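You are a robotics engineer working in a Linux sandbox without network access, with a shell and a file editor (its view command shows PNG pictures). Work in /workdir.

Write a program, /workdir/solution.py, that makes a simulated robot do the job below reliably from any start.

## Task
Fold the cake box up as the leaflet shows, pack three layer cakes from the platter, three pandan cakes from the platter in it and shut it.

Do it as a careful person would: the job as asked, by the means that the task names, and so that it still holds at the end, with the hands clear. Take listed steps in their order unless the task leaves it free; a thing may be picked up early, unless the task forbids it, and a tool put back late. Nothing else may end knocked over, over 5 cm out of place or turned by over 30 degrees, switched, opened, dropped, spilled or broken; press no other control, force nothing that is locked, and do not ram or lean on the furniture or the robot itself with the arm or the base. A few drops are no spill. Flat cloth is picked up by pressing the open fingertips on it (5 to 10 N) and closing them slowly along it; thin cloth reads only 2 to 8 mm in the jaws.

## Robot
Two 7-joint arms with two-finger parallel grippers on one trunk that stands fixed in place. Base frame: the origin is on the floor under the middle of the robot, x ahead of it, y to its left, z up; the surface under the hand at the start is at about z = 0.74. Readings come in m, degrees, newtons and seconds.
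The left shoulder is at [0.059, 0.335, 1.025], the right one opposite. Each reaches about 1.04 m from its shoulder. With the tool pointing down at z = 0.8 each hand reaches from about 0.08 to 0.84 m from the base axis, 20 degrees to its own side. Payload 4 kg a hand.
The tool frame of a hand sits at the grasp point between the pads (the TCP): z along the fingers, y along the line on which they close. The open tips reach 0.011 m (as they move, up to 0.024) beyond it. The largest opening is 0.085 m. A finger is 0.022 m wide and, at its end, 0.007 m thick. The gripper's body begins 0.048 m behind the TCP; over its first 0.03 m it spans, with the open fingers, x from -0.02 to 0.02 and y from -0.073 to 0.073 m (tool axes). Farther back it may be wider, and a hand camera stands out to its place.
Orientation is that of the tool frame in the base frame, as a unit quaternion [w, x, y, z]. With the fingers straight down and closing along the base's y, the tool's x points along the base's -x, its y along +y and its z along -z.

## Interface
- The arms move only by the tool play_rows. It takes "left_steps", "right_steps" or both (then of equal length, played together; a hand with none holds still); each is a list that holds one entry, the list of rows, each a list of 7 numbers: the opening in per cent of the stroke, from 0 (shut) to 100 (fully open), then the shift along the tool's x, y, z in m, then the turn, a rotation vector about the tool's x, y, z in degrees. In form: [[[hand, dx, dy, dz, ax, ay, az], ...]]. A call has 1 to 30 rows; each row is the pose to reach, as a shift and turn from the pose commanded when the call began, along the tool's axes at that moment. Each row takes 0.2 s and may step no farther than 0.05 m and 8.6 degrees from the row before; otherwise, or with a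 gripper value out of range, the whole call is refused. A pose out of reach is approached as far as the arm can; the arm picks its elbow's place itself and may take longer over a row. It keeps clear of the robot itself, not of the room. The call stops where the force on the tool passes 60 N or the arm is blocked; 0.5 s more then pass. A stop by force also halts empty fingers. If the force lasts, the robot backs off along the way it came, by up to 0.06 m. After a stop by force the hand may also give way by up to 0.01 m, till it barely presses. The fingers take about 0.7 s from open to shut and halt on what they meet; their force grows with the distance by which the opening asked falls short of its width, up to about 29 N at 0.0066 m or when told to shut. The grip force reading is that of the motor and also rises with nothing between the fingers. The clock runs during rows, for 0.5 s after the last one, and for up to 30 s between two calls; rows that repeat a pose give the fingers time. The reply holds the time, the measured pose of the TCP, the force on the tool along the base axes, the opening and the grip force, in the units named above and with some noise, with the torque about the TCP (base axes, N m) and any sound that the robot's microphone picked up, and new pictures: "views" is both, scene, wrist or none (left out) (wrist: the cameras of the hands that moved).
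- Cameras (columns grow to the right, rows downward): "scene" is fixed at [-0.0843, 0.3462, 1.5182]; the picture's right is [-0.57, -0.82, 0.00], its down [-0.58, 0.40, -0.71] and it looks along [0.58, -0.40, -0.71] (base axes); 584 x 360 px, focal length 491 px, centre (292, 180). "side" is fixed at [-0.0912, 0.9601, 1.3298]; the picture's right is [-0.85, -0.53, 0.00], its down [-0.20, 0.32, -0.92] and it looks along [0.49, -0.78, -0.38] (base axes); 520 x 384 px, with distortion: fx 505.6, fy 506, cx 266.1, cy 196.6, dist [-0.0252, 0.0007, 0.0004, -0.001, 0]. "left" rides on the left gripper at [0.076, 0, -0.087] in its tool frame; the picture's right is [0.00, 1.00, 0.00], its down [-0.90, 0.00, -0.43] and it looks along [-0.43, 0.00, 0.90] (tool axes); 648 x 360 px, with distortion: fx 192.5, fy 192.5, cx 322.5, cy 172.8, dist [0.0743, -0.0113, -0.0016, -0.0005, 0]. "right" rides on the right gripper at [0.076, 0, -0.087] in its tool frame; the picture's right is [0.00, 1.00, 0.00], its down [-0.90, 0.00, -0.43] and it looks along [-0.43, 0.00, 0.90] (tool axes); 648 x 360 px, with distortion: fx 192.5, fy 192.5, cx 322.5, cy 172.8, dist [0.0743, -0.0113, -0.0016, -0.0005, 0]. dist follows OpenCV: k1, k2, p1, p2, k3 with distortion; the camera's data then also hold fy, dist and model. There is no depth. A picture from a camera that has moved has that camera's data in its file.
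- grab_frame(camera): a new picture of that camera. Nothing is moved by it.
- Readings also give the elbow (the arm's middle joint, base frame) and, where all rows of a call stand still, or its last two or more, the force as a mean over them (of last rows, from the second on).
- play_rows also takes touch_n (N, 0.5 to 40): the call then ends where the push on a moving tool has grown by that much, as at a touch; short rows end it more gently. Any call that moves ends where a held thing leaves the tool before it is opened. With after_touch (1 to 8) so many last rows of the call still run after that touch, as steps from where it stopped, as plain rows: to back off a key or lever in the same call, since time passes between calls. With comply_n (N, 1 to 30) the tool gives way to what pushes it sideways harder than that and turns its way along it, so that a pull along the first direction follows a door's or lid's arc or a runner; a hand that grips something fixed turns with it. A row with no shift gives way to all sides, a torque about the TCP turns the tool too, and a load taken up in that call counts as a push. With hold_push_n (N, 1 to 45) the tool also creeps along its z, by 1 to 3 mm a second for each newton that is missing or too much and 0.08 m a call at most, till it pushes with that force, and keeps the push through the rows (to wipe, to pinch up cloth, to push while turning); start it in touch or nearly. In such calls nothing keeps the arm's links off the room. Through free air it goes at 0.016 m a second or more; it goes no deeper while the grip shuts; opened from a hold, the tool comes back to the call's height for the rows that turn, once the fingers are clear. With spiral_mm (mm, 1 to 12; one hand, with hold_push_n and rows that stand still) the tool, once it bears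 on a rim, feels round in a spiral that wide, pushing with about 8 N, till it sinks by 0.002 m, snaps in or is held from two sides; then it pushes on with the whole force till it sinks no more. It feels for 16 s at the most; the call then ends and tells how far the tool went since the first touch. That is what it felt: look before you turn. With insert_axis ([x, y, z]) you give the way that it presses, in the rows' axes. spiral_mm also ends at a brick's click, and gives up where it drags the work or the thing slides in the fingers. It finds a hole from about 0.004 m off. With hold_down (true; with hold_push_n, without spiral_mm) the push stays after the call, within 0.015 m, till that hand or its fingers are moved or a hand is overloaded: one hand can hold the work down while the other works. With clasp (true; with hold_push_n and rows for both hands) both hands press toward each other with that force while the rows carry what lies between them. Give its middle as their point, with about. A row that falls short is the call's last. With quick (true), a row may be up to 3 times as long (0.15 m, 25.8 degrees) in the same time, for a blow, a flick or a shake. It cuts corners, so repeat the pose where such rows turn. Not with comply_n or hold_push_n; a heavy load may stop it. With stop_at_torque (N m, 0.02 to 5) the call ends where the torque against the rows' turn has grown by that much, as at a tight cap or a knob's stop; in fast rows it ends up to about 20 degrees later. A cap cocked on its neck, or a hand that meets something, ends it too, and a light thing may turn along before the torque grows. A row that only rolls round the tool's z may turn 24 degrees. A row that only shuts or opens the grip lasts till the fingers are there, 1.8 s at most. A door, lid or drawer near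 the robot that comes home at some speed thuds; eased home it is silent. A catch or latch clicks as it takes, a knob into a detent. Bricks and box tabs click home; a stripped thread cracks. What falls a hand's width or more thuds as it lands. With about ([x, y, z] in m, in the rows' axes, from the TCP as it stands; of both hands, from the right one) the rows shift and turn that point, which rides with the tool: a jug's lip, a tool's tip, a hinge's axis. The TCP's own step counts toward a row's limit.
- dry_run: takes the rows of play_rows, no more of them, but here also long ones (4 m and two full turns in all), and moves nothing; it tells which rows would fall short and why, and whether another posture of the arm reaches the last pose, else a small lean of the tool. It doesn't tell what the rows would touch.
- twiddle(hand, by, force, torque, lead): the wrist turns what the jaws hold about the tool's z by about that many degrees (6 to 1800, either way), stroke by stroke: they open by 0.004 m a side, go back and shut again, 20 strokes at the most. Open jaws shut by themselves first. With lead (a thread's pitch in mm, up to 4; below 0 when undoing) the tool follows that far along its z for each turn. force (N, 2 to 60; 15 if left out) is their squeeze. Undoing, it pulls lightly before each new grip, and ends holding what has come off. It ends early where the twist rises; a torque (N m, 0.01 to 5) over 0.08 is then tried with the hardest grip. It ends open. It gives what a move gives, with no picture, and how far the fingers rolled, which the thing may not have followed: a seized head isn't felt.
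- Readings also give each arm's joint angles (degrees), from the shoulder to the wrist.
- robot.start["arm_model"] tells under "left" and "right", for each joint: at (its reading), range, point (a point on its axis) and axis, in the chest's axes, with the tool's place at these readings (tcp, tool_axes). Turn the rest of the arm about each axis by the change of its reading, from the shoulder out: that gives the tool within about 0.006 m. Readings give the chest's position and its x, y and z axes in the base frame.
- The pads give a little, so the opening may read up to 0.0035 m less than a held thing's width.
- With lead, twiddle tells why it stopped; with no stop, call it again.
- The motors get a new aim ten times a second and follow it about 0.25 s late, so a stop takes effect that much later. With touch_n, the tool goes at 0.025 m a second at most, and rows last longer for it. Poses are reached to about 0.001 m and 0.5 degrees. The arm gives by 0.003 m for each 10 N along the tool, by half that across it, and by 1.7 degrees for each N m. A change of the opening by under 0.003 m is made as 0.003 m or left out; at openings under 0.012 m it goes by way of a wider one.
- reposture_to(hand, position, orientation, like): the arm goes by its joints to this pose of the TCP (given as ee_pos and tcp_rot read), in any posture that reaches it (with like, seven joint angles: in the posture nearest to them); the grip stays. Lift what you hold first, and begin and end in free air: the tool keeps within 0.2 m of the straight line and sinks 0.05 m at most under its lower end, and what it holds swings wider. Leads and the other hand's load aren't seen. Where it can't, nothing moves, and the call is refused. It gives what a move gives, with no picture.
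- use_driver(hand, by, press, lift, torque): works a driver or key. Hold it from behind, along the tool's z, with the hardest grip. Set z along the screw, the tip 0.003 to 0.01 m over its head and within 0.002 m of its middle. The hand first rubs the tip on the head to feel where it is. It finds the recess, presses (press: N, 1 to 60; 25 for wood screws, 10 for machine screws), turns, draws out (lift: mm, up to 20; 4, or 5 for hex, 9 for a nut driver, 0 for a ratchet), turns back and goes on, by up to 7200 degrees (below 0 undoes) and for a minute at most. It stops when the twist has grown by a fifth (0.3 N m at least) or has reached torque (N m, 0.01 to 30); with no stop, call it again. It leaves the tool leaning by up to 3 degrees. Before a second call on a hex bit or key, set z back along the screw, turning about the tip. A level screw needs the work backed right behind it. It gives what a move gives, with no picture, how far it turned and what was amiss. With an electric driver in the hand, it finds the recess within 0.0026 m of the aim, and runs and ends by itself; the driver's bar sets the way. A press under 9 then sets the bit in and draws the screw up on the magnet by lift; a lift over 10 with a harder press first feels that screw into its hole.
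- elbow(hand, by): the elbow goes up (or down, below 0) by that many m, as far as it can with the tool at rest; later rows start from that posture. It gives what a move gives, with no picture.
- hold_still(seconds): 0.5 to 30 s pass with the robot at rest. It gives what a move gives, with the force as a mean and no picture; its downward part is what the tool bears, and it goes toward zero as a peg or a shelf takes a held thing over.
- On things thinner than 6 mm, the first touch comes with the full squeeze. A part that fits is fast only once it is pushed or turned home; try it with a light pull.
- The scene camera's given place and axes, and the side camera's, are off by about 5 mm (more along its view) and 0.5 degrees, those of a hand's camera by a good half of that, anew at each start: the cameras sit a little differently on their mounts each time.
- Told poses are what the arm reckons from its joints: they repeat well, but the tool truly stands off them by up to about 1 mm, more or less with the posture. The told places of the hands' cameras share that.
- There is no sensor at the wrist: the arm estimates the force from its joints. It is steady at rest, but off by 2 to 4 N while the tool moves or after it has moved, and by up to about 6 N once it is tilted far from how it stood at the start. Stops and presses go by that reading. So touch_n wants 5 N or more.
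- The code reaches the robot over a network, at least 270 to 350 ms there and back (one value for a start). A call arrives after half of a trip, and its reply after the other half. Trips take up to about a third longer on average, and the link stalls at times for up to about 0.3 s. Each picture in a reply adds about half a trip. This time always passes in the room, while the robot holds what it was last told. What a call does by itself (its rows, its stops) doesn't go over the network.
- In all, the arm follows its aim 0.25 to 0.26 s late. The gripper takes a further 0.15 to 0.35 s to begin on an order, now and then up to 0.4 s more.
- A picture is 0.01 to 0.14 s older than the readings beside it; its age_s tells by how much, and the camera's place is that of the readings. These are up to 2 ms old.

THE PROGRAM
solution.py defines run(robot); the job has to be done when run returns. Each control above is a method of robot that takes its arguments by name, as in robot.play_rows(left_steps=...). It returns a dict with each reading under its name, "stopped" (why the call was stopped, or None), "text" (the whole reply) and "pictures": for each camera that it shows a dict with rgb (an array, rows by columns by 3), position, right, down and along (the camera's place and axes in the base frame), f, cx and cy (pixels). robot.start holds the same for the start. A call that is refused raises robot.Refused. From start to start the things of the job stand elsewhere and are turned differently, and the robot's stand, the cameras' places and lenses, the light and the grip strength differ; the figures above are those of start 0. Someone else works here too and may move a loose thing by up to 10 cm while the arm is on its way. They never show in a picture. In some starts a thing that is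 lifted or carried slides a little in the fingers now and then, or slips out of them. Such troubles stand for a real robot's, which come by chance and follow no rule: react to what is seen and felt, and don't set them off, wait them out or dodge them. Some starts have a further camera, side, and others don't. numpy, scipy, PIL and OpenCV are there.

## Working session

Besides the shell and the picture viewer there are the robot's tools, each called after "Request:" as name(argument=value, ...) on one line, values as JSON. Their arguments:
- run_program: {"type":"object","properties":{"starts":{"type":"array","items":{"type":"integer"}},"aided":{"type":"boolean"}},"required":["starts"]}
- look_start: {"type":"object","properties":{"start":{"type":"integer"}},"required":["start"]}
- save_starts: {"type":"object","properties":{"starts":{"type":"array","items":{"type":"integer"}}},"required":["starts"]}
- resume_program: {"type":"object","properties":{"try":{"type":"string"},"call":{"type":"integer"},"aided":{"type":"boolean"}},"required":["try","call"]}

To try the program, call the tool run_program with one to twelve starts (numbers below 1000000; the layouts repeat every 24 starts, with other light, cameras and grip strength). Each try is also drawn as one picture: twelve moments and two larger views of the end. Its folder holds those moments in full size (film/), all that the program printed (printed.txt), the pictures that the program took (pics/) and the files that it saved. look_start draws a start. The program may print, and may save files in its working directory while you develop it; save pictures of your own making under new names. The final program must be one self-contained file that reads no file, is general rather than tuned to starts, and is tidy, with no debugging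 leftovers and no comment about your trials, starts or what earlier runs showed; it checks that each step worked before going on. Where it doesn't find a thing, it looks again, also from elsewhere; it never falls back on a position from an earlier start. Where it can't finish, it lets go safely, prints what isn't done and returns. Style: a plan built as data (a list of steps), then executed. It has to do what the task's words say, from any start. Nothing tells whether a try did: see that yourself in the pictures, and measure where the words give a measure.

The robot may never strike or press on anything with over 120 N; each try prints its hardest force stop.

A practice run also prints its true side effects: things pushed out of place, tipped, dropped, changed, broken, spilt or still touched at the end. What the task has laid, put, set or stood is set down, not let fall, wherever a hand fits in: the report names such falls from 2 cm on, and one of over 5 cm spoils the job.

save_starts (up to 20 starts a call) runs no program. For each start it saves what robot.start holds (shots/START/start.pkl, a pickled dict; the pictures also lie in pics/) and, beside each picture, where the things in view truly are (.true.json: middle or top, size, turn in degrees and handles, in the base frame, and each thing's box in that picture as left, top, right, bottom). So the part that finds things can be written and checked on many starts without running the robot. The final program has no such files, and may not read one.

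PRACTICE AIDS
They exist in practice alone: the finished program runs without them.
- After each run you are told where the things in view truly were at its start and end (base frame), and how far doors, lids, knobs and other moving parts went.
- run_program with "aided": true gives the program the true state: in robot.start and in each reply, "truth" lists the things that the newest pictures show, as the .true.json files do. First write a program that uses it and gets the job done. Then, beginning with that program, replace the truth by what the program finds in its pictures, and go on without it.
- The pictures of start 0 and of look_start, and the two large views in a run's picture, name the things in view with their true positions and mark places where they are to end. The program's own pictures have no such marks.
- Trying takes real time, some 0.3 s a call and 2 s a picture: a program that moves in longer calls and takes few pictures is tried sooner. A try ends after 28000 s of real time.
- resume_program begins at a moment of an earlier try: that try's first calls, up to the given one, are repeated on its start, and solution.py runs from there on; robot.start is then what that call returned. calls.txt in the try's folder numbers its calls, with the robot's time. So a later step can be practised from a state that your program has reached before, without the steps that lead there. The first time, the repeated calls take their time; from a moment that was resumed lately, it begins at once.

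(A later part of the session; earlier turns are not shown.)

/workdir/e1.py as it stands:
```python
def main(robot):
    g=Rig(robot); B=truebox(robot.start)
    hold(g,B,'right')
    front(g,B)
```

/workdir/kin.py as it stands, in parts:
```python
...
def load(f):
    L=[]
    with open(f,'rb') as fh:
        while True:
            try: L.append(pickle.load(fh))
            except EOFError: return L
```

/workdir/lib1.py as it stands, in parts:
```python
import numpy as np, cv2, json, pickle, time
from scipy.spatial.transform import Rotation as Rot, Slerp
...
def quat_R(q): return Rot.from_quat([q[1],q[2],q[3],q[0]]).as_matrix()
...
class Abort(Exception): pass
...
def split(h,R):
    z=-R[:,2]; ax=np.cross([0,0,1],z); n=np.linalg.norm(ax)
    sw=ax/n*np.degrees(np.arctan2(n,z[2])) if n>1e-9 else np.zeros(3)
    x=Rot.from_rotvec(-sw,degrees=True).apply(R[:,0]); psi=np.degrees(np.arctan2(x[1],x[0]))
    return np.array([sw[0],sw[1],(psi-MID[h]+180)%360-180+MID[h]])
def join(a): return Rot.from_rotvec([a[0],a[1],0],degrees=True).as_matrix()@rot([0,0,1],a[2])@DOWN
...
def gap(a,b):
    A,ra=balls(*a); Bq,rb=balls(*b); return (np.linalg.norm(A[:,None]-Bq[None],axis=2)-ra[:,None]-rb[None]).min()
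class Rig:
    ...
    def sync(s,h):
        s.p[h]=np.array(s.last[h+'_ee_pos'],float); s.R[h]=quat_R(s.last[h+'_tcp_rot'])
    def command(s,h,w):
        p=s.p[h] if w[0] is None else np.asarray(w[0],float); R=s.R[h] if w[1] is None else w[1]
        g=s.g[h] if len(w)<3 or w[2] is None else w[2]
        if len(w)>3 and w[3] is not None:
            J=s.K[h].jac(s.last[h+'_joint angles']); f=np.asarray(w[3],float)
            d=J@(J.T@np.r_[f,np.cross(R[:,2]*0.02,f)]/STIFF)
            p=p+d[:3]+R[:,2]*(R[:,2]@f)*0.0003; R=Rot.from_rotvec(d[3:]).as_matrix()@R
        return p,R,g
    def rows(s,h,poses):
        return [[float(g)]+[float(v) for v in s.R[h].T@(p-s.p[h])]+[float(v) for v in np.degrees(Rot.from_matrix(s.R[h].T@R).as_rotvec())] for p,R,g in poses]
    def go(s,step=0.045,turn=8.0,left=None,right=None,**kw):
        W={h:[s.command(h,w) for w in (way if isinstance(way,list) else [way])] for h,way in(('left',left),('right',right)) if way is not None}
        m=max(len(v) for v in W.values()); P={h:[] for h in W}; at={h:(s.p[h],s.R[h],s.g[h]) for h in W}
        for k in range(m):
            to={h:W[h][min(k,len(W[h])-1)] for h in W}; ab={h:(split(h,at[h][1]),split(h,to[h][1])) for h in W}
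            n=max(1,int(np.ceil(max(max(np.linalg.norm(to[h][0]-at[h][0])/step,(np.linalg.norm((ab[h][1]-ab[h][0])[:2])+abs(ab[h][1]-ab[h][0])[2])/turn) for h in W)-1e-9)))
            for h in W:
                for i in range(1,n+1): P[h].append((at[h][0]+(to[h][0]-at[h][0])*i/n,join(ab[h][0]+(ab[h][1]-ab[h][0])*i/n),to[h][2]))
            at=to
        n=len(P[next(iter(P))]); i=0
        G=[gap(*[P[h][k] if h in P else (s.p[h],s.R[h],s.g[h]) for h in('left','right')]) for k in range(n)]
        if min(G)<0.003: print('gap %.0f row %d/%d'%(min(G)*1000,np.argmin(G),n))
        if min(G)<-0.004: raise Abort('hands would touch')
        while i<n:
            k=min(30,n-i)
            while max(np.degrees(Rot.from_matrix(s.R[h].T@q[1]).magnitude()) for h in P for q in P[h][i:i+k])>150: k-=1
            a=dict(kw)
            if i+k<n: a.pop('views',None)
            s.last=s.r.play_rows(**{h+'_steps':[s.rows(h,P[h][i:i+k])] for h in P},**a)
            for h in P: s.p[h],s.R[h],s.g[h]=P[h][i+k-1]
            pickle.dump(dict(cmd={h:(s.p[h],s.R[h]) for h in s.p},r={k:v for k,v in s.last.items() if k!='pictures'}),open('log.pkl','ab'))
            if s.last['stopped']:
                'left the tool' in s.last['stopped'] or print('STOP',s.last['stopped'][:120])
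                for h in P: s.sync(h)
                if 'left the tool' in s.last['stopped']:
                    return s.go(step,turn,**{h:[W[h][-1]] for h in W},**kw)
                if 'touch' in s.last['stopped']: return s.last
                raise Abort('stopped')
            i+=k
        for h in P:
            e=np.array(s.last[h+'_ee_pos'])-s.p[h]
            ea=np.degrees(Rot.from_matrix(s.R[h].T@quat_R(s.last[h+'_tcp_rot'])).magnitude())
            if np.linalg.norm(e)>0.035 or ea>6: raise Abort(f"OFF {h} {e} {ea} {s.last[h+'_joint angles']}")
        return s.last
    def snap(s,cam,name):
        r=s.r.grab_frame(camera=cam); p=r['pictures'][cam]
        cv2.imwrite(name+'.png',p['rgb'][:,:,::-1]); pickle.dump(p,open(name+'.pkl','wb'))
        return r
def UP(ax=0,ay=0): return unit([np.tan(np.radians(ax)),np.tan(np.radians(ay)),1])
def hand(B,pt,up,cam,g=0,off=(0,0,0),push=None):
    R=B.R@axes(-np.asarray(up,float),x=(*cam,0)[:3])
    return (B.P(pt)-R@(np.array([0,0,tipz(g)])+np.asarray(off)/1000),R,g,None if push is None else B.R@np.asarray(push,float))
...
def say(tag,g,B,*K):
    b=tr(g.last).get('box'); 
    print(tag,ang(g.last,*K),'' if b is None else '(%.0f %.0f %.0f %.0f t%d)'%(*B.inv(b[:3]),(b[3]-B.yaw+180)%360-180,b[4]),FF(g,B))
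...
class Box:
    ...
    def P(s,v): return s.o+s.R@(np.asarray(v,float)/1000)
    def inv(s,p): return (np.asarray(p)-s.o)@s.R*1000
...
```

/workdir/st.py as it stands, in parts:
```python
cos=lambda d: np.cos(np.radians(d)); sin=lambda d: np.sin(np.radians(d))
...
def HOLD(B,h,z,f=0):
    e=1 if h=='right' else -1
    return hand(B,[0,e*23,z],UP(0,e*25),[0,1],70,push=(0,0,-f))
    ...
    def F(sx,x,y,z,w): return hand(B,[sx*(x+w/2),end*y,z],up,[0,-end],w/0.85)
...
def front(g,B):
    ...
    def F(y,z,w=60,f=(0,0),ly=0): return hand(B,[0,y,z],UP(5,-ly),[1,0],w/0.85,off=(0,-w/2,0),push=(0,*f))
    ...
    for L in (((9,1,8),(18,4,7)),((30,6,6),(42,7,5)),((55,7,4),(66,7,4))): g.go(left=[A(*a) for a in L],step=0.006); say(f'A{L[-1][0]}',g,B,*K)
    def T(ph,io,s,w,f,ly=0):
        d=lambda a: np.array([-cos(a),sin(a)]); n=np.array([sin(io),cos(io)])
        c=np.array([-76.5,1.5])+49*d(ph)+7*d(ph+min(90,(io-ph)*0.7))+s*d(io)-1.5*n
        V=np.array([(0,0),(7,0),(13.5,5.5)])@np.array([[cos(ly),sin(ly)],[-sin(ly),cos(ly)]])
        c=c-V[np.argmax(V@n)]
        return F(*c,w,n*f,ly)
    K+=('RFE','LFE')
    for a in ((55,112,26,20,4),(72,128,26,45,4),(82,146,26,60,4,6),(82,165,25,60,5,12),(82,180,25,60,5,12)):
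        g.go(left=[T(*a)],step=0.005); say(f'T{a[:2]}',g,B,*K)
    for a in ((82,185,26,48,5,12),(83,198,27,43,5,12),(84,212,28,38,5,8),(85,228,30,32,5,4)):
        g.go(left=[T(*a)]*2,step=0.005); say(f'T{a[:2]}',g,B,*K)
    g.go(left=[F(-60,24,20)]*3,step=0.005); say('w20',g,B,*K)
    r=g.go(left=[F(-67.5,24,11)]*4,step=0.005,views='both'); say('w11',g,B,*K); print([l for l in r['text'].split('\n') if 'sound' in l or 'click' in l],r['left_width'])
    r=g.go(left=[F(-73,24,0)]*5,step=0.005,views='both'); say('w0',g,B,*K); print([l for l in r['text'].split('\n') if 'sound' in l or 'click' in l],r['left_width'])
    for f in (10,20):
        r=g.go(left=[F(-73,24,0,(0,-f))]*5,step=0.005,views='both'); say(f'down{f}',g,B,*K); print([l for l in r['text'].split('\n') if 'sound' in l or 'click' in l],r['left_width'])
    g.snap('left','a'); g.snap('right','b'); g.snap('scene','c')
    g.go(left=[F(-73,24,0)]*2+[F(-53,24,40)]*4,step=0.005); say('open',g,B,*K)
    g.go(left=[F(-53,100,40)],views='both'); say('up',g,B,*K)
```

Request:
resume_program(try="029_start0", call=51, aided=true)

```text
start 0: the program ran to its end; ended at 217 s after 35 calls; force stops 0; side effects: cake box is still touched; picture: runs/034_start0/film.png
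truly, at the start (base frame, m): cake box middle [0.507, -0.184, 0.741], turned -159.0 degrees; layer cake middle [0.502, 0.212, 0.755], turned -82.0 degrees; cake box inside top [0.507, -0.185, 0.743], turned -159.0 degrees; layer cake middle [0.363, 0.197, 0.755], turned -80.0 degrees; layer cake middle [0.433, 0.204, 0.755], turned -89.0 degrees; pandan cake middle [0.37, 0.127, 0.755], turned -84.0 degrees; pandan cake middle [0.51, 0.142, 0.755], turned 16.0 degrees; pandan cake middle [0.44, 0.135, 0.755], turned -34.0 degrees; platter middle [0.436, 0.171, 0.746], turned -84.0 degrees; cake box front wall middle [0.47, -0.089, 0.741], turned to -0.0 degrees (shut 90.0, open 0.0); cake box right front ear middle [0.362, -0.13, 0.741], turned to -0.0 degrees (shut 90.0, open 0.0); cake box wall top middle [0.46, -0.064, 0.741], turned to -0.0 degrees (shut 90.0, open 0.0); cake box right side middle [0.399, -0.226, 0.741], turned to 0.0 degrees (shut 90.0, open 0.0); cake box inner wall middle [0.45, -0.038, 0.741], turned to 0.0 degrees (shut 90.0, open 0.0); cake box left front ear middle [0.578, -0.046, 0.741], turned to -0.0 degrees (shut 90.0, open 0.0); cake box back wall middle [0.544, -0.278, 0.741], turned to -0.0 degrees (shut 90.0, open 0.0)
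truly, at the end (base frame, m): cake box middle [0.46, -0.173, 0.741], turned -175.0 degrees; layer cake middle [0.502, 0.212, 0.755], turned -82.0 degrees; cake box inside top [0.46, -0.175, 0.743], turned -175.0 degrees; layer cake middle [0.363, 0.197, 0.755], turned -80.0 degrees; layer cake middle [0.433, 0.204, 0.755], turned -89.0 degrees; pandan cake middle [0.37, 0.127, 0.755], turned -84.0 degrees; pandan cake middle [0.51, 0.142, 0.755], turned 16.0 degrees; pandan cake middle [0.44, 0.135, 0.755], turned -34.0 degrees; cake box inner wall middle [0.45, -0.068, 0.806], turned to 42.3 degrees (shut 90.0, open 0.0); cake box back wall middle [0.469, -0.274, 0.742], turned to 0.0 degrees (shut 90.0, open 0.0); cake box wall top middle [0.45, -0.062, 0.78], turned to 19.8 degrees (shut 90.0, open 0.0); cake box left back ear middle [0.534, -0.239, 0.77], turned to 90.9 degrees (shut 90.0, open 0.0); cake box right back ear middle [0.397, -0.252, 0.772], turned to 91.3 degrees (shut 90.0, open 0.0); cake box left side middle [0.555, -0.164, 0.766], turned to 81.6 degrees (shut 90.0, open 0.0); cake box right side middle [0.363, -0.182, 0.766], turned to 76.9 degrees (shut 90.0, open 0.0); cake box front wall middle [0.451, -0.08, 0.759], turned to 45.9 degrees (shut 90.0, open 0.0)
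truly, parts that move: cake box front wall turns from 90 (shut) to 0 (open) degrees: -0 at the start, -0 to 83.9 on the way, 45.9 at the end; cake box right front ear turns from 90 (shut) to 0 (open) degrees: -0 at the start, -0 to 97.5 on the way, 88.5 at the end; cake box wall top turns from 90 (shut) to 0 (open) degrees: -0 at the start, -0 to 40.2 on the way, 19.8 at the end; cake box right side turns from 90 (shut) to 0 (open) degrees: 0 at the start, 0 to 76.9 on the way, 76.9 at the end; cake box inner wall turns from 90 (shut) to 0 (open) degrees: 0 at the start, 0 to 76.5 on the way, 42.3 at the end; cake box left front ear turns from 90 (shut) to 0 (open) degrees: -0 at the start, -0 to 90.8 on the way, 89.4 at the end; cake box back wall turns from 90 (shut) to 0 (open) degrees: -0 at the start, -0 to -0 on the way, 0 at the end; cake box left side turns from 90 (shut) to 0 (open) degrees: 81.6 at the start, 81.6 to 81.6 on the way, 81.6 at the end
hold  (-1 0 1 0 t0) l[-1,1,-2] r[2,-1,21]
clamp FW=0.1 TOP=-0.0 IW=-0.0 RS=76.8 LS=81.6 (-1 0 1 0 t0) l[1,-13,-1] r[1,5,34]
22 FW=-0.0 TOP=19.2 IW=32.8 RS=76.8 LS=81.6 (-1 0 1 0 t0) l[-1,-13,,7] r[1,5,33]
rel FW=None TOP=5.8 IW=13.0 RS=76.8 LS=81.6 (-1 0 1 0 t0) l[-2,0,0] r[1,0,35]
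A18 FW=-0.0 TOP=14.0 IW=26.5 RS=76.8 LS=81.6 (-1 0 1 0 t0) l[-1,-8,1] r[1,-1,35]
A42 FW=13.2 TOP=22.1 IW=36.6 RS=76.8 LS=81.6 (-1 0 1 0 t0) l[-2,-5,-1] r[1,0,35]
A66 FW=38.9 TOP=22.7 IW=36.5 RS=76.8 LS=81.6 (-1 1 1 0 t0) l[0,-5,1] r[1,-1,35]
T(55, 112) FW=42.7 TOP=30.4 IW=44.8 RS=76.8 LS=None RFE=90.7 LFE=None (-1 1 1 0 t0) l[-1,-5,2] r[1,-1,35]
T(72, 128) FW=57.4 TOP=32.1 IW=44.9 RS=None LS=None RFE=90.7 LFE=90.8 (-1 1 1 0 t0) l[-1,-4,3] r[0,-1,35]
T(82, 146) FW=73.3 TOP=29.5 IW=40.9 RS=None LS=None RFE=90.7 LFE=90.8 (-1 1 1 0 t0) l[-2,-2,3] r[1,-1,35]
T(82, 165) FW=66.6 TOP=37.0 IW=51.0 RS=None LS=None RFE=90.7 LFE=90.8 (-1 1 1 0 t0) l[-2,0,5] r[1,-1,35]
T(82, 180) FW=65.6 TOP=40.0 IW=54.3 RS=None LS=None RFE=90.7 LFE=90.8 (-1 1 1 0 t0) l[-3,-1,3] r[1,0,35]
T(82, 185) FW=66.7 TOP=40.2 IW=57.2 RS=None LS=None RFE=90.7 LFE=90.8 (-1 1 1 0 t0) l[-3,-1,3] r[1,0,35]
T(83, 198) FW=70.4 TOP=38.9 IW=53.8 RS=None LS=None RFE=87.5 LFE=90.7 (-1 2 1 0 t0) l[-2,-2,5] r[-1,1,3]
T(84, 212) FW=75.5 TOP=36.8 IW=53.1 RS=None LS=None RFE=87.8 LFE=90.7 (-1 2 1 0 t0) l[-1,-4,8] r[-1,1,3]
T(85, 228) FW=79.7 TOP=35.3 IW=53.5 RS=None LS=None RFE=91.7 LFE=90.7 (-1 2 1 0 t0) l[-1,-2,10] r[0,1,3]
w20 FW=83.9 TOP=34.5 IW=54.9 RS=None LS=None RFE=97.5 LFE=90.7 (-1 2 1 0 t0) l[-2,-2,10] r[0,1,3]
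w11 FW=81.1 TOP=34.6 IW=58.0 RS=None LS=None RFE=93.9 LFE=90.7 (-1 2 1 0 t0) l[-1,0,8] r[0,1,3]
[] 0.0409
w0 FW=80.1 TOP=35.8 IW=58.0 RS=None LS=None RFE=92.9 LFE=90.7 (-1 2 1 0 t0) l[-1,-1,9] r[0,1,3]
[] 0.0409
down10 FW=77.6 TOP=33.1 IW=69.4 RS=None LS=None RFE=89.1 LFE=90.7 (-1 2 1 0 t0) l[-3,0,14] r[0,1,3]
[] 0.042
down20 FW=76.4 TOP=33.1 IW=75.6 RS=None LS=None RFE=87.1 LFE=89.8 (-1 2 1 0 t0) l[-4,1,14] r[0,1,3]
[] 0.0429
open FW=82.7 TOP=31.5 IW=66.1 RS=None LS=None RFE=88.5 LFE=89.4 (0 2 1 0 t0) l[0,-1,5] r[1,1,0]
up FW=45.9 TOP=19.8 IW=42.3 RS=76.9 LS=81.6 RFE=None LFE=None (-0 11 1 0 t0) l[-2,1,-1] r[1,1,0]
```

```bash
cd /workdir; python3 -c "
import cv2,numpy as np
I=[cv2.imread(f'runs/034_start0/{i}.png') for i in 'ab']
cv2.imwrite('v/a.png',cv2.resize(np.vstack(I),None,fx=2,fy=2,interpolation=cv2.INTER_CUBIC))
"; python3 - <<'E'
exec(open('/workdir/lib1.py').read())
from kin import load
B=Box(0.460,-0.162,185)
for run in('033','034'):
  L=load(f'runs/{run}_start0/log.pkl')
  for i in range(15,len(L)):
    l=L[i]; r=l['r']; o=[]
    for h in('left',):
        p=np.array(r[h+'_ee_pos']); R=quat_R(r[h+'_tcp_rot']); c=l['cmd'][h]
        o+= [np.round(B.inv(c[0]),1),np.round(B.inv(p),1),np.round(np.array(r[h+'_wrist_force'])@B.R),r[h+'_width'],r[h+'_gripper_force'],r['stopped']]
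    print(i+1,*o)
print(L[24]['r']['text'])
E
```

```text
16 [   3.6 -108.7   91.6] [   3.3 -108.7   92.7] [-3. -2.  3.] 0.0452 0.0 None
17 [  3.4 -89.2  85. ] [  4.1 -89.4  86.3] [-3. -1.  2.] 0.0615 0.1 None
18 [  3.4 -87.4  70.6] [  4.4 -86.7  73.8] [-2.  0.  4.] 0.0615 0.8 None
19 [  3.4 -80.   63.5] [  4.  -77.3  68.3] [ 0. -1.  6.] 0.0615 2.2 None
20 [  3.7 -74.1  63.6] [  4.2 -71.3  70.4] [-0. -2.  9.] 0.0496 3.0 None
21 [  3.6 -72.8  56.7] [  4.3 -66.1  69.4] [ 1.  3. 17.] 0.0467 6.3 None
22 [  3.3 -71.7  51.6] [  4.5 -61.3  70.9] [ 1.  5. 24.] 0.0415 10.4 None
23 [  2.9 -70.8  46.9] [  4.2 -59.5  70.1] [ 3.  3. 32.] 0.0415 24.2 None
24 [  3.1 -69.1  46.4] [  4.2 -58.7  69.2] [ 2.  2. 32.] 0.0423 21.0 None
25 [  3.1 -73.1  46.2] [  4.5 -60.9  69.5] [ 2.  3. 30.] 0.0377 20.7 None
26 [  3.  -73.1  44.7] [  4.  -72.3  45.9] [-0.  1.  1.] 0.0409 1.3 None
27 [  3.  -73.1 122.7] [  3.7 -73.1 123. ] [-2.  0.  0.] 0.0403 0.1 None
16 [   3.6 -108.7   91.6] [   3.6 -108.8   93.5] [-1. -4.  3.] 0.0455 0.0 None
17 [  3.4 -96.3  84.7] [  3.3 -96.6  87.1] [-2. -2.  2.] 0.0609 0.5 None
18 [  3.4 -94.4  70.4] [  3.1 -93.9  74.4] [-2.  0.  5.] 0.0623 1.7 None
19 [  3.3 -86.7  64. ] [  2.5 -85.8  67.3] [-3. -1.  3.] 0.0632 1.3 None
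20 [  3.5 -80.4  64.8] [  3.  -80.6  68.2] [-3. -1.  3.] 0.0508 2.0 None
21 [  3.4 -77.5  58.9] [  2.9 -75.6  63.9] [-3. -2.  4.] 0.0464 1.0 stopped in row 3 (left hand): the held thing left the tool; the commanded pose is now the measured one
22 [  3.4 -77.5  58.9] [  2.6 -77.8  59.8] [-2. -2.  5.] 0.0473 2.6 None
23 [  3.2 -75.1  53.9] [  2.5 -75.6  56.6] [-1. -4.  8.] 0.0423 4.6 None
24 [  3.  -73.7  48.8] [  2.3 -72.5  54.6] [-1. -2. 10.] 0.0409 5.5 None
25 [  3.1 -70.1  48.4] [  2.2 -68.8  53.3] [-2. -2. 10.] 0.0409 5.8 None
26 [  3.1 -73.1  48.5] [  2.3 -71.1  52.7] [-1.  0.  8.] 0.0409 5.4 None
27 [  3.1 -73.1  48.2] [  2.5 -72.   52.6] [-1. -1.  9.] 0.0409 5.6 None
28 [  4.5 -75.3  41.2] [  2.2 -74.1  47. ] [-3. -0. 14.] 0.042 7.5 None
29 [  5.8 -77.4  34.2] [  2.4 -74.8  42.1] [-4.  1. 14.] 0.0429 7.3 None
30 [  3.  -73.1  46.7] [  3.8 -73.2  50.4] [-2. -0.  6.] 0.0464 0.3 stopped in row 8 (left hand): the held thing left the tool; the commanded pose is now the measured one
31 [  3.  -73.1  46.7] [  3.6 -72.2  47.7] [ 0. -1.  5.] 0.0461 0.0 None
32 [  3.  -73.1 122.7] [  2.7 -73.4 119.9] [-2.  1. -1.] 0.0409 0.3 None
clock: 195.3
left_ee_pos: [0.4518, -0.0937, 0.7933]
left_tcp_rot: [0.045, -0.044, 0.998, 0.002]
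left_wrist_force: [1.4, 1.9, 10.4]
left_mean force: [1.23, 2.19, 10.49]
left_ft_torque: [-0.29, 0.35, 0.09]
left_width: 0.0409
left_gripper_force: 5.8
left_joint angles: [32.5, 53.8, -32.1, 79.5, 37.5, 54.6, 99.7]
left_elbow: [0.348, 0.1541, 1.2758]
right_ee_pos: [0.4622, -0.1931, 0.7647]
right_tcp_rot: [-0.146, 0.719, -0.66, -0.159]
right_wrist_force: [0.5, -0.8, 2.9]
right_mean force: [0.42, -0.97, 2.86]
right_ft_torque: [0.17, -0.35, 0.06]
right_width: 0.06
right_gripper_force: 1.1
right_joint angles: [9.6, 43.2, 12.6, 113.6, -56.3, 41.5, -36.2]
right_elbow: [0.3461, -0.2869, 1.3309]
left joints allow a turn about the tool's z of: [90.0, -340.0]
chest position: [-0.0003, -0.0001, 1.0247]
chest axes: [[1.0, 0.0, 0.0002], [0.0, 1.0, -0.0001], [-0.0002, 0.0001, 1.0]]
```

View /workdir/v/a.png

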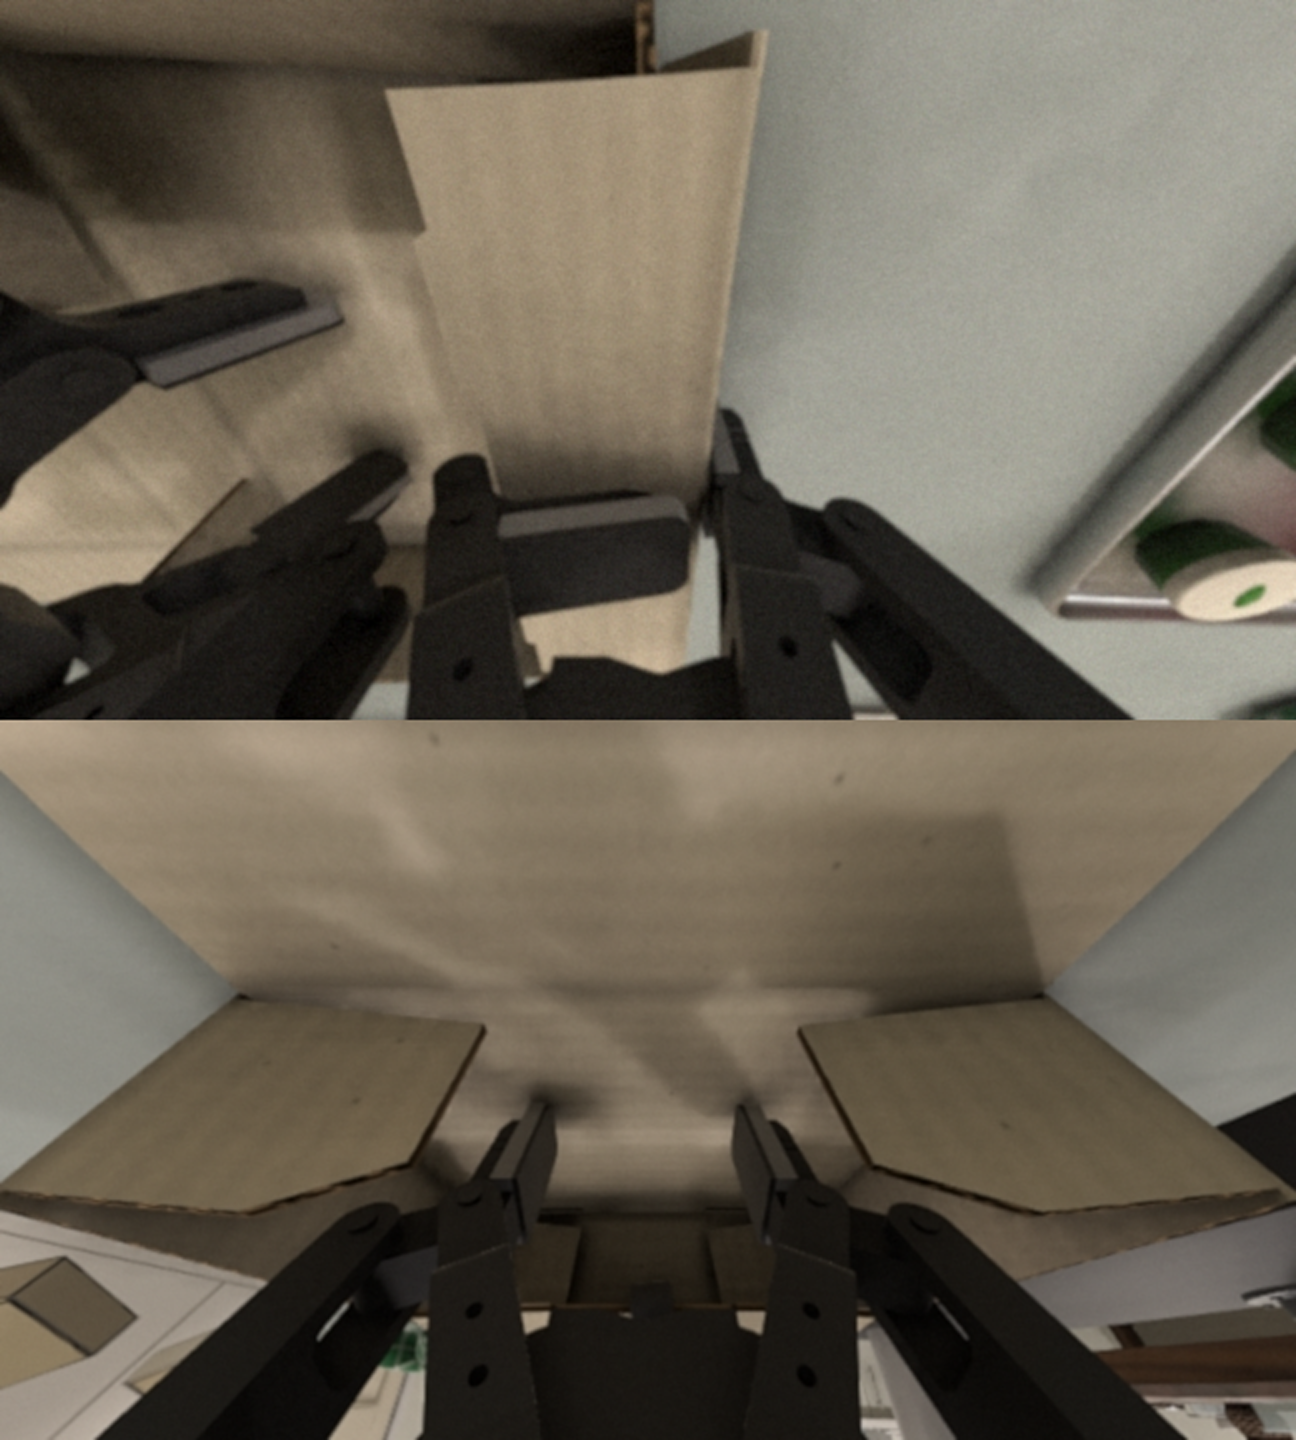

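```bash
cd /workdir; python3 - <<'E'
s=open('lib1.py').read()
a=s.index("    def go(s"); b=s.index("    def snap(")
s=s[:a]+'''    def go(s,step=0.045,turn=8.0,left=None,right=None,**kw):
        W={h:[s.command(h,w) for w in (way if isinstance(way,list) else [way])] for h,way in(('left',left),('right',right)) if way is not None}
        return s.play(W,step,turn,kw)
    def play(s,W,step,turn,kw):
        m=max(len(v) for v in W.values()); P={h:[] for h in W}; at={h:(s.p[h],s.R[h],s.g[h]) for h in W}
        for k in range(m):
            to={h:W[h][min(k,len(W[h])-1)] for h in W}; ab={h:(split(h,at[h][1]),split(h,to[h][1])) for h in W}
            n=max(1,int(np.ceil(max(max(np.linalg.norm(to[h][0]-at[h][0])/step,(np.linalg.norm((ab[h][1]-ab[h][0])[:2])+abs(ab[h][1]-ab[h][0])[2])/turn) for h in W)-1e-6)))
            for h in W:
                for i in range(1,n+1): P[h].append((at[h][0]+(to[h][0]-at[h][0])*i/n,join(ab[h][0]+(ab[h][1]-ab[h][0])*i/n),to[h][2]))
            at=to
        n=len(P[next(iter(P))]); i=0
        G=[gap(*[P[h][k] if h in P else (s.p[h],s.R[h],s.g[h]) for h in('left','right')]) for k in range(n)]
        if min(G)<0.003: print('gap %.0f row %d/%d'%(min(G)*1000,np.argmin(G),n))
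        if min(G)<-0.004: raise Abort('hands would touch')
        while i<n:
            k=min(30,n-i)
            while max(np.degrees(Rot.from_matrix(s.R[h].T@q[1]).magnitude()) for h in P for q in P[h][i:i+k])>150: k-=1
            a=dict(kw)
            if i+k<n: a.pop('views',None)
            s.last=s.r.play_rows(**{h+'_steps':[s.rows(h,P[h][i:i+k])] for h in P},**a)
            for h in P: s.p[h],s.R[h],s.g[h]=P[h][i+k-1]
            pickle.dump(dict(cmd={h:(s.p[h],s.R[h]) for h in s.p},r={k:v for k,v in s.last.items() if k!='pictures'}),open('log.pkl','ab'))
            why=s.last['stopped']
            if why:
                row=re.search(r'row (\\d+)',why); row=i+(int(row.group(1))-1 if row else k-1)
                rest={h:P[h][row:] if h in P else [(s.p[h],s.R[h],s.g[h])] for h in s.p}
                for h in s.p: s.sync(h)
                if 'left the tool' in why: return s.play(rest,step,turn,kw)
                print('STOP',why[:120])
                if 'touch' in why: return s.last
                raise Abort('stopped')
            i+=k
        for h in P:
            e=np.array(s.last[h+'_ee_pos'])-s.p[h]
            ea=np.degrees(Rot.from_matrix(s.R[h].T@quat_R(s.last[h+'_tcp_rot'])).magnitude())
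            if np.linalg.norm(e)>0.035 or ea>6: raise Abort(f"OFF {h} {e} {ea} {s.last[h+'_joint angles']}")
        return s.last
'''+s[b:]
s=s.replace("import numpy as np, cv2, json, pickle, time","import numpy as np, cv2, json, pickle, time, re")
s+='''
def snd(r): return [l for l in r['text'].split('\\n') if 'sound' in l or 'click' in l or 'heard' in l]
'''
open('lib1.py','w').write(s)
s=open('st.py').read()
a=s.index("    def T(ph,io")
s=s[:a]+'''    def T(ph,io,s,w,f,ly=0):
        d=lambda a: np.array([-cos(a),sin(a)]); n=np.array([sin(io),cos(io)])
        c=np.array([-76.5,1.5])+49*d(ph)+7*d(ph+min(90,(io-ph)*0.45))+s*d(io)-1.5*n
        V=np.array([(0,0),(7,0),(13.5,5.5)])@np.array([[cos(ly),sin(ly)],[-sin(ly),cos(ly)]])
        c=c-V[np.argmax(V@n)]
        if w is None: w=(c[0]+81)/cos(ly)
        return F(*c,w,n*f,ly)
    K+=('RFE','LFE')
    for a in ((55,112,28,0,4,5),(72,130,30,0,4,15),(88,150,32,0,5,24)):
        g.go(left=[T(*a)],step=0.005); say(f'T{a[:2]}',g,B,*K)
    g.go(left=[T(88,150,32,w,5,24) for w in range(4,57,4)]); say('open',g,B,*K)
    g.go(left=[T(88,152,32,56,5,40)],turn=4); g.go(left=[T(88,154,31,w,5,40) for w in (52,48,45,45)]); say('lean',g,B,*K)
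    g.snap('left','a')
    for a in ((87,170,29,None,6,32),(86,185,27,None,6,26),(86,200,27,None,6,20),(86,215,27,None,6,13),(86,230,28,None,5,7),(86,245,29,None,4,0)):
        g.go(left=[T(*a)]*2,step=0.004,turn=3); say(f'T{a[:2]}',g,B,*K)
    r=g.go(left=[F(-67.5,24,11)]*4,step=0.005,views='both'); say('w11',g,B,*K); print(snd(r),r['left_width'])
    r=g.go(left=[F(-73,24,0)]*5,step=0.005,views='both'); say('w0',g,B,*K); print(snd(r),r['left_width'])
    for f in (10,20):
        r=g.go(left=[F(-73,24,0,(0,-f))]*5,step=0.005,views='both'); say(f'down{f}',g,B,*K); print(snd(r),r['left_width'])
    g.snap('left','b')
    g.go(left=[F(-73,24,0)]*2+[F(-53,24,40)]*4,step=0.005); say('open',g,B,*K)
    g.go(left=[F(-53,100,40)],views='both'); say('up',g,B,*K)
'''
open('st.py','w').write(s)
E
cat lib1.py st.py e1.py > solution.py
```

```text
(no output)
```

Request:
resume_program(try="029_start0", call=51, aided=true)

```text
start 0: the program ran to its end; ended at 213 s after 34 calls; force stops 0; side effects: cake box is still touched; picture: runs/035_start0/film.png
truly, at the start (base frame, m): cake box middle [0.507, -0.184, 0.741], turned -159.0 degrees; layer cake middle [0.502, 0.212, 0.755], turned -82.0 degrees; cake box inside top [0.507, -0.185, 0.743], turned -159.0 degrees; layer cake middle [0.363, 0.197, 0.755], turned -80.0 degrees; layer cake middle [0.433, 0.204, 0.755], turned -89.0 degrees; pandan cake middle [0.37, 0.127, 0.755], turned -84.0 degrees; pandan cake middle [0.51, 0.142, 0.755], turned 16.0 degrees; pandan cake middle [0.44, 0.135, 0.755], turned -34.0 degrees; platter middle [0.436, 0.171, 0.746], turned -84.0 degrees; cake box front wall middle [0.47, -0.089, 0.741], turned to -0.0 degrees (shut 90.0, open 0.0); cake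 box right front ear middle [0.362, -0.13, 0.741], turned to -0.0 degrees (shut 90.0, open 0.0); cake box wall top middle [0.46, -0.064, 0.741], turned to -0.0 degrees (shut 90.0, open 0.0); cake box right side middle [0.399, -0.226, 0.741], turned to 0.0 degrees (shut 90.0, open 0.0); cake box inner wall middle [0.45, -0.038, 0.741], turned to 0.0 degrees (shut 90.0, open 0.0); cake box left front ear middle [0.578, -0.046, 0.741], turned to -0.0 degrees (shut 90.0, open 0.0); cake box back wall middle [0.544, -0.278, 0.741], turned to -0.0 degrees (shut 90.0, open 0.0)
truly, at the end (base frame, m): cake box middle [0.46, -0.162, 0.741], turned -175.0 degrees; layer cake middle [0.502, 0.212, 0.755], turned -82.0 degrees; cake box inside top [0.46, -0.164, 0.743], turned -175.0 degrees; layer cake middle [0.363, 0.197, 0.755], turned -80.0 degrees; layer cake middle [0.433, 0.204, 0.755], turned -89.0 degrees; pandan cake middle [0.37, 0.127, 0.755], turned -84.0 degrees; pandan cake middle [0.51, 0.142, 0.755], turned 16.0 degrees; pandan cake middle [0.44, 0.135, 0.755], turned -34.0 degrees; cake box inner wall middle [0.452, -0.077, 0.797], turned to 70.6 degrees (shut 90.0, open 0.0); cake box back wall middle [0.468, -0.263, 0.741], turned to 0.0 degrees (shut 90.0, open 0.0); cake box right back ear middle [0.396, -0.241, 0.772], turned to 91.3 degrees (shut 90.0, open 0.0); cake box left back ear middle [0.534, -0.229, 0.77], turned to 91.0 degrees (shut 90.0, open 0.0); cake box wall top middle [0.45, -0.056, 0.784], turned to 32.1 degrees (shut 90.0, open 0.0); cake box right side middle [0.363, -0.171, 0.766], turned to 76.9 degrees (shut 90.0, open 0.0); cake box left side middle [0.554, -0.154, 0.766], turned to 81.6 degrees (shut 90.0, open 0.0); cake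 box front wall middle [0.452, -0.071, 0.761], turned to 52.2 degrees (shut 90.0, open 0.0)
truly, parts that move: cake box front wall turns from 90 (shut) to 0 (open) degrees: -0 at the start, -0 to 92.4 on the way, 52.2 at the end; cake box right front ear turns from 90 (shut) to 0 (open) degrees: -0 at the start, -0 to 100 on the way, 89.4 at the end; cake box wall top turns from 90 (shut) to 0 (open) degrees: -0 at the start, -0 to 59.7 on the way, 32.1 at the end; cake box right side turns from 90 (shut) to 0 (open) degrees: 0 at the start, 0 to 76.9 on the way, 76.9 at the end; cake box inner wall turns from 90 (shut) to 0 (open) degrees: 0 at the start, 0 to 123.7 on the way, 70.6 at the end; cake box left front ear turns from 90 (shut) to 0 (open) degrees: -0 at the start, -0 to 105.8 on the way, 89.4 at the end; cake box back wall turns from 90 (shut) to 0 (open) degrees: -0 at the start, -0 to -0 on the way, 0 at the end; cake box left side turns from 90 (shut) to 0 (open) degrees: 81.6 at the start, 81.6 to 81.6 on the way, 81.6 at the end
hold  (-1 0 1 0 t0) l[-1,1,-2] r[2,1,22]
clamp FW=0.0 TOP=-0.0 IW=-0.0 RS=76.8 LS=81.6 (-1 0 1 0 t0) l[0,-16,,0] r[1,5,34]
22 FW=-0.0 TOP=20.9 IW=29.0 RS=76.8 LS=81.6 (-1 0 1 0 t0) l[-1,-14,,7] r[1,5,34]
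rel FW=None TOP=6.6 IW=11.4 RS=76.8 LS=81.6 (-1 0 1 0 t0) l[-1,1,-1] r[1,0,34]
A18 FW=-0.0 TOP=14.0 IW=22.6 RS=76.8 LS=81.6 (-1 0 1 0 t0) l[-2,-10,,1] r[1,0,34]
A42 FW=10.8 TOP=24.3 IW=37.1 RS=76.8 LS=81.6 (-1 0 1 0 t0) l[-4,-5,-1] r[1,0,34]
A66 FW=35.3 TOP=26.4 IW=37.8 RS=76.8 LS=81.6 (-1 0 1 0 t0) l[-1,-3,0] r[1,0,34]
T(55, 112) FW=41.7 TOP=32.5 IW=44.7 RS=76.8 LS=None RFE=90.7 LFE=None (-1 0 1 0 t0) l[-2,-4,3] r[1,1,34]
T(72, 130) FW=69.2 TOP=26.9 IW=36.0 RS=None LS=None RFE=90.7 LFE=90.8 (-1 0 1 0 t0) l[-3,-1,0] r[0,0,34]
T(88, 150) FW=87.6 TOP=27.0 IW=36.5 RS=None LS=None RFE=92.1 LFE=90.8 (-1 0 1 0 t0) l[-2,-1,2] r[1,1,34]
open FW=90.6 TOP=24.7 IW=33.6 RS=None LS=None RFE=95.3 LFE=92.7 (-1 0 1 0 t0) l[-1,0,4] r[0,0,34]
lean FW=91.5 TOP=25.9 IW=35.1 RS=None LS=None RFE=97.4 LFE=98.5 (-1 0 1 0 t0) l[-3,0,2] r[1,1,34]
T(87, 170) FW=91.6 TOP=30.3 IW=44.5 RS=None LS=None RFE=99.1 LFE=98.8 (-1 0 1 0 t0) l[-2,-1,4] r[0,1,34]
T(86, 185) FW=88.5 TOP=29.9 IW=63.3 RS=None LS=None RFE=95.0 LFE=90.8 (-1 0 1 0 t0) l[-2,1,6] r[0,1,34]
T(86, 200) FW=90.8 TOP=26.1 IW=73.8 RS=None LS=None RFE=97.2 LFE=93.4 (-1 0 1 0 t0) l[-1,2,10] r[1,0,34]
T(86, 215) FW=88.4 TOP=27.0 IW=94.4 RS=None LS=None RFE=90.0 LFE=89.3 (-1 0 1 0 t0) l[-1,1,9] r[0,0,34]
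T(86, 230) FW=88.7 TOP=28.4 IW=101.5 RS=None LS=None RFE=89.4 LFE=89.4 (-1 0 1 0 t0) l[2,1,11] r[1,0,34]
T(86, 245) FW=89.0 TOP=30.5 IW=108.5 RS=None LS=None RFE=89.5 LFE=89.5 (-1 0 1 0 t0) l[0,4,12] r[0,0,34]
w11 FW=89.4 TOP=32.7 IW=115.6 RS=None LS=None RFE=89.5 LFE=89.5 (-1 0 1 0 t0) l[1,1,13] r[1,0,34]
[] 0.0203
w0 FW=90.4 TOP=41.3 IW=123.7 RS=None LS=None RFE=89.9 LFE=89.9 (-1 0 1 0 t0) l[0,-1,9] r[1,0,34]
[] 0.0139
down10 FW=90.6 TOP=57.8 IW=121.5 RS=None LS=None RFE=90.0 LFE=90.0 (-1 0 1 0 t0) l[-2,-2,15] r[0,0,34]
[] 0.0093
down20 FW=90.5 TOP=59.6 IW=119.9 RS=None LS=None RFE=90.0 LFE=90.0 (-1 0 1 0 t0) l[-2,-3,24] r[0,0,34]
[] 0.0093
open FW=87.8 TOP=46.1 IW=102.1 RS=None LS=None RFE=89.4 LFE=89.4 (-1 0 1 0 t0) l[-1,0,1] r[1,0,34]
up FW=52.2 TOP=32.1 IW=70.6 RS=76.9 LS=81.6 RFE=None LFE=None (-1 0 1 0 t0) l[-2,1,-1] r[1,0,34]
```

```bash
cd /workdir; cat rect.py; python3 - <<'E'
exec(open('/workdir/lib1.py').read())
p=pickle.load(open('runs/034_start0/b.pkl','rb'))
print({k:v for k,v in p.items() if k!='rgb'})
B=Box(0.460,-0.164,185)
K=np.array([[p['f'],0,p['cx']],[0,p['fy'],p['cy']],[0,0,1]])
for u,v in [(0,1185),(248,1212),(410,1163),(484,1027),(240,997),(800,1029),(873,1166),(1043,1213),(1288,1193),(1045,997)]:
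    q=cv2.undistortPoints(np.array([[[u/2-.25,(v-720)/2-.25]]]),K,np.array(p['dist']))[0,0]
    d=(np.array(p['right'])*q[0]+np.array(p['down'])*q[1]+np.array(p['along']))@B.R; o=B.inv(p['position'])
    print(o+d*(74-o[1])/d[1])
E
```

```text
import pickle,cv2,numpy as np,sys
def unit(v): v=np.asarray(v,float); return v/np.linalg.norm(v)
def proj(p,X):
    d=X-p['position']; x=d@p['right'];y=d@p['down'];z=d@p['along']
    x=x/z;y=y/z
    if 'dist' in p:
        k1,k2,p1,p2,k3=p['dist']; r2=x*x+y*y; k=1+k1*r2+k2*r2*r2+k3*r2**3
        x,y=x*k+2*p1*x*y+p2*(r2+2*x*x),y*k+p1*(r2+2*y*y)+2*p2*x*y
    return np.stack([p['f']*x+p['cx'],p.get('fy',p['f'])*y+p['cy']],-1)
{'position': array([ 0.4708, -0.2976,  0.8111]), 'right': array([-0.9964, -0.0847, -0.0006]), 'down': array([-0.0545,  0.6348,  0.7708]), 'along': array([-0.0649,  0.7679, -0.6372]), 'f': 192.5, 'cx': 322.5, 'cy': 172.8, 'fy': 192.5, 'dist': array([ 0.0743, -0.0113, -0.0016, -0.0005,  0.    ]), 'model': 'radial', 'age_s': 0.022}
[-94.8386  74.      44.4592]
[-57.6306  74.      49.3115]
[-37.8403  74.      42.0564]
[-34.4762  74.      10.3891]
[-88.9935  74.       1.6689]
[34.1862 74.     11.107 ]
[37.7611 74.     42.6648]
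[58.8414 74.     49.525 ]
[94.2633 74.     45.8266]
[88.7947 74.      1.9977]
```

```bash
cd /workdir; python3 - <<'E'
s=open('st.py').read()
a=s.index("    for f in (10,20):")
s=s[:a]+'''    r=g.go(left=[F(-73,24,0,(0,-8))]*3,step=0.005); say('down',g,B,*K)
    E=lambda x,z,f=0: hand(B,[x,73,z],UP(0,10),[0,1],0,push=(0,0,-f))
    g.go(right=[HOLD(B,'right',15),HOLD(B,'right',70),E(0,70)],step=0.02)
    for sx in (1,-1):
        g.go(right=[E(sx*42,70),E(sx*42,55)],step=0.02)
        g.go(right=[E(sx*42,47),E(sx*39,43,10),E(sx*35.5,38.5,20),E(sx*35.5,38.5,20)],step=0.004,views='both'); say('ear',g,B,*K,'RBE','LBE'); print(snd(g.last),B.inv(g.last['right_ee_pos']))
        g.go(right=[E(sx*38,50),E(sx*38,70)],step=0.01)
    g.go(right=[E(0,130)],views='both'); say('up',g,B,*K,'RBE','LBE')
    g.snap('right','a')
    for f in (15,25):
        r=g.go(left=[F(-73,22,0,(0,-f))]*5,step=0.005,views='both'); say(f'down{f}',g,B,*K); print(snd(r),r['left_width'])
    g.snap('right','b')
    g.go(left=[F(-73,24,0)]*2+[F(-53,24,40)]*4,step=0.005); say('open',g,B,*K)
    g.go(left=[F(-53,100,40)],views='both'); say('up',g,B,*K)
'''
open('st.py','w').write(s)
E
cat lib1.py st.py e1.py > solution.py
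```

```text
(no output)
```

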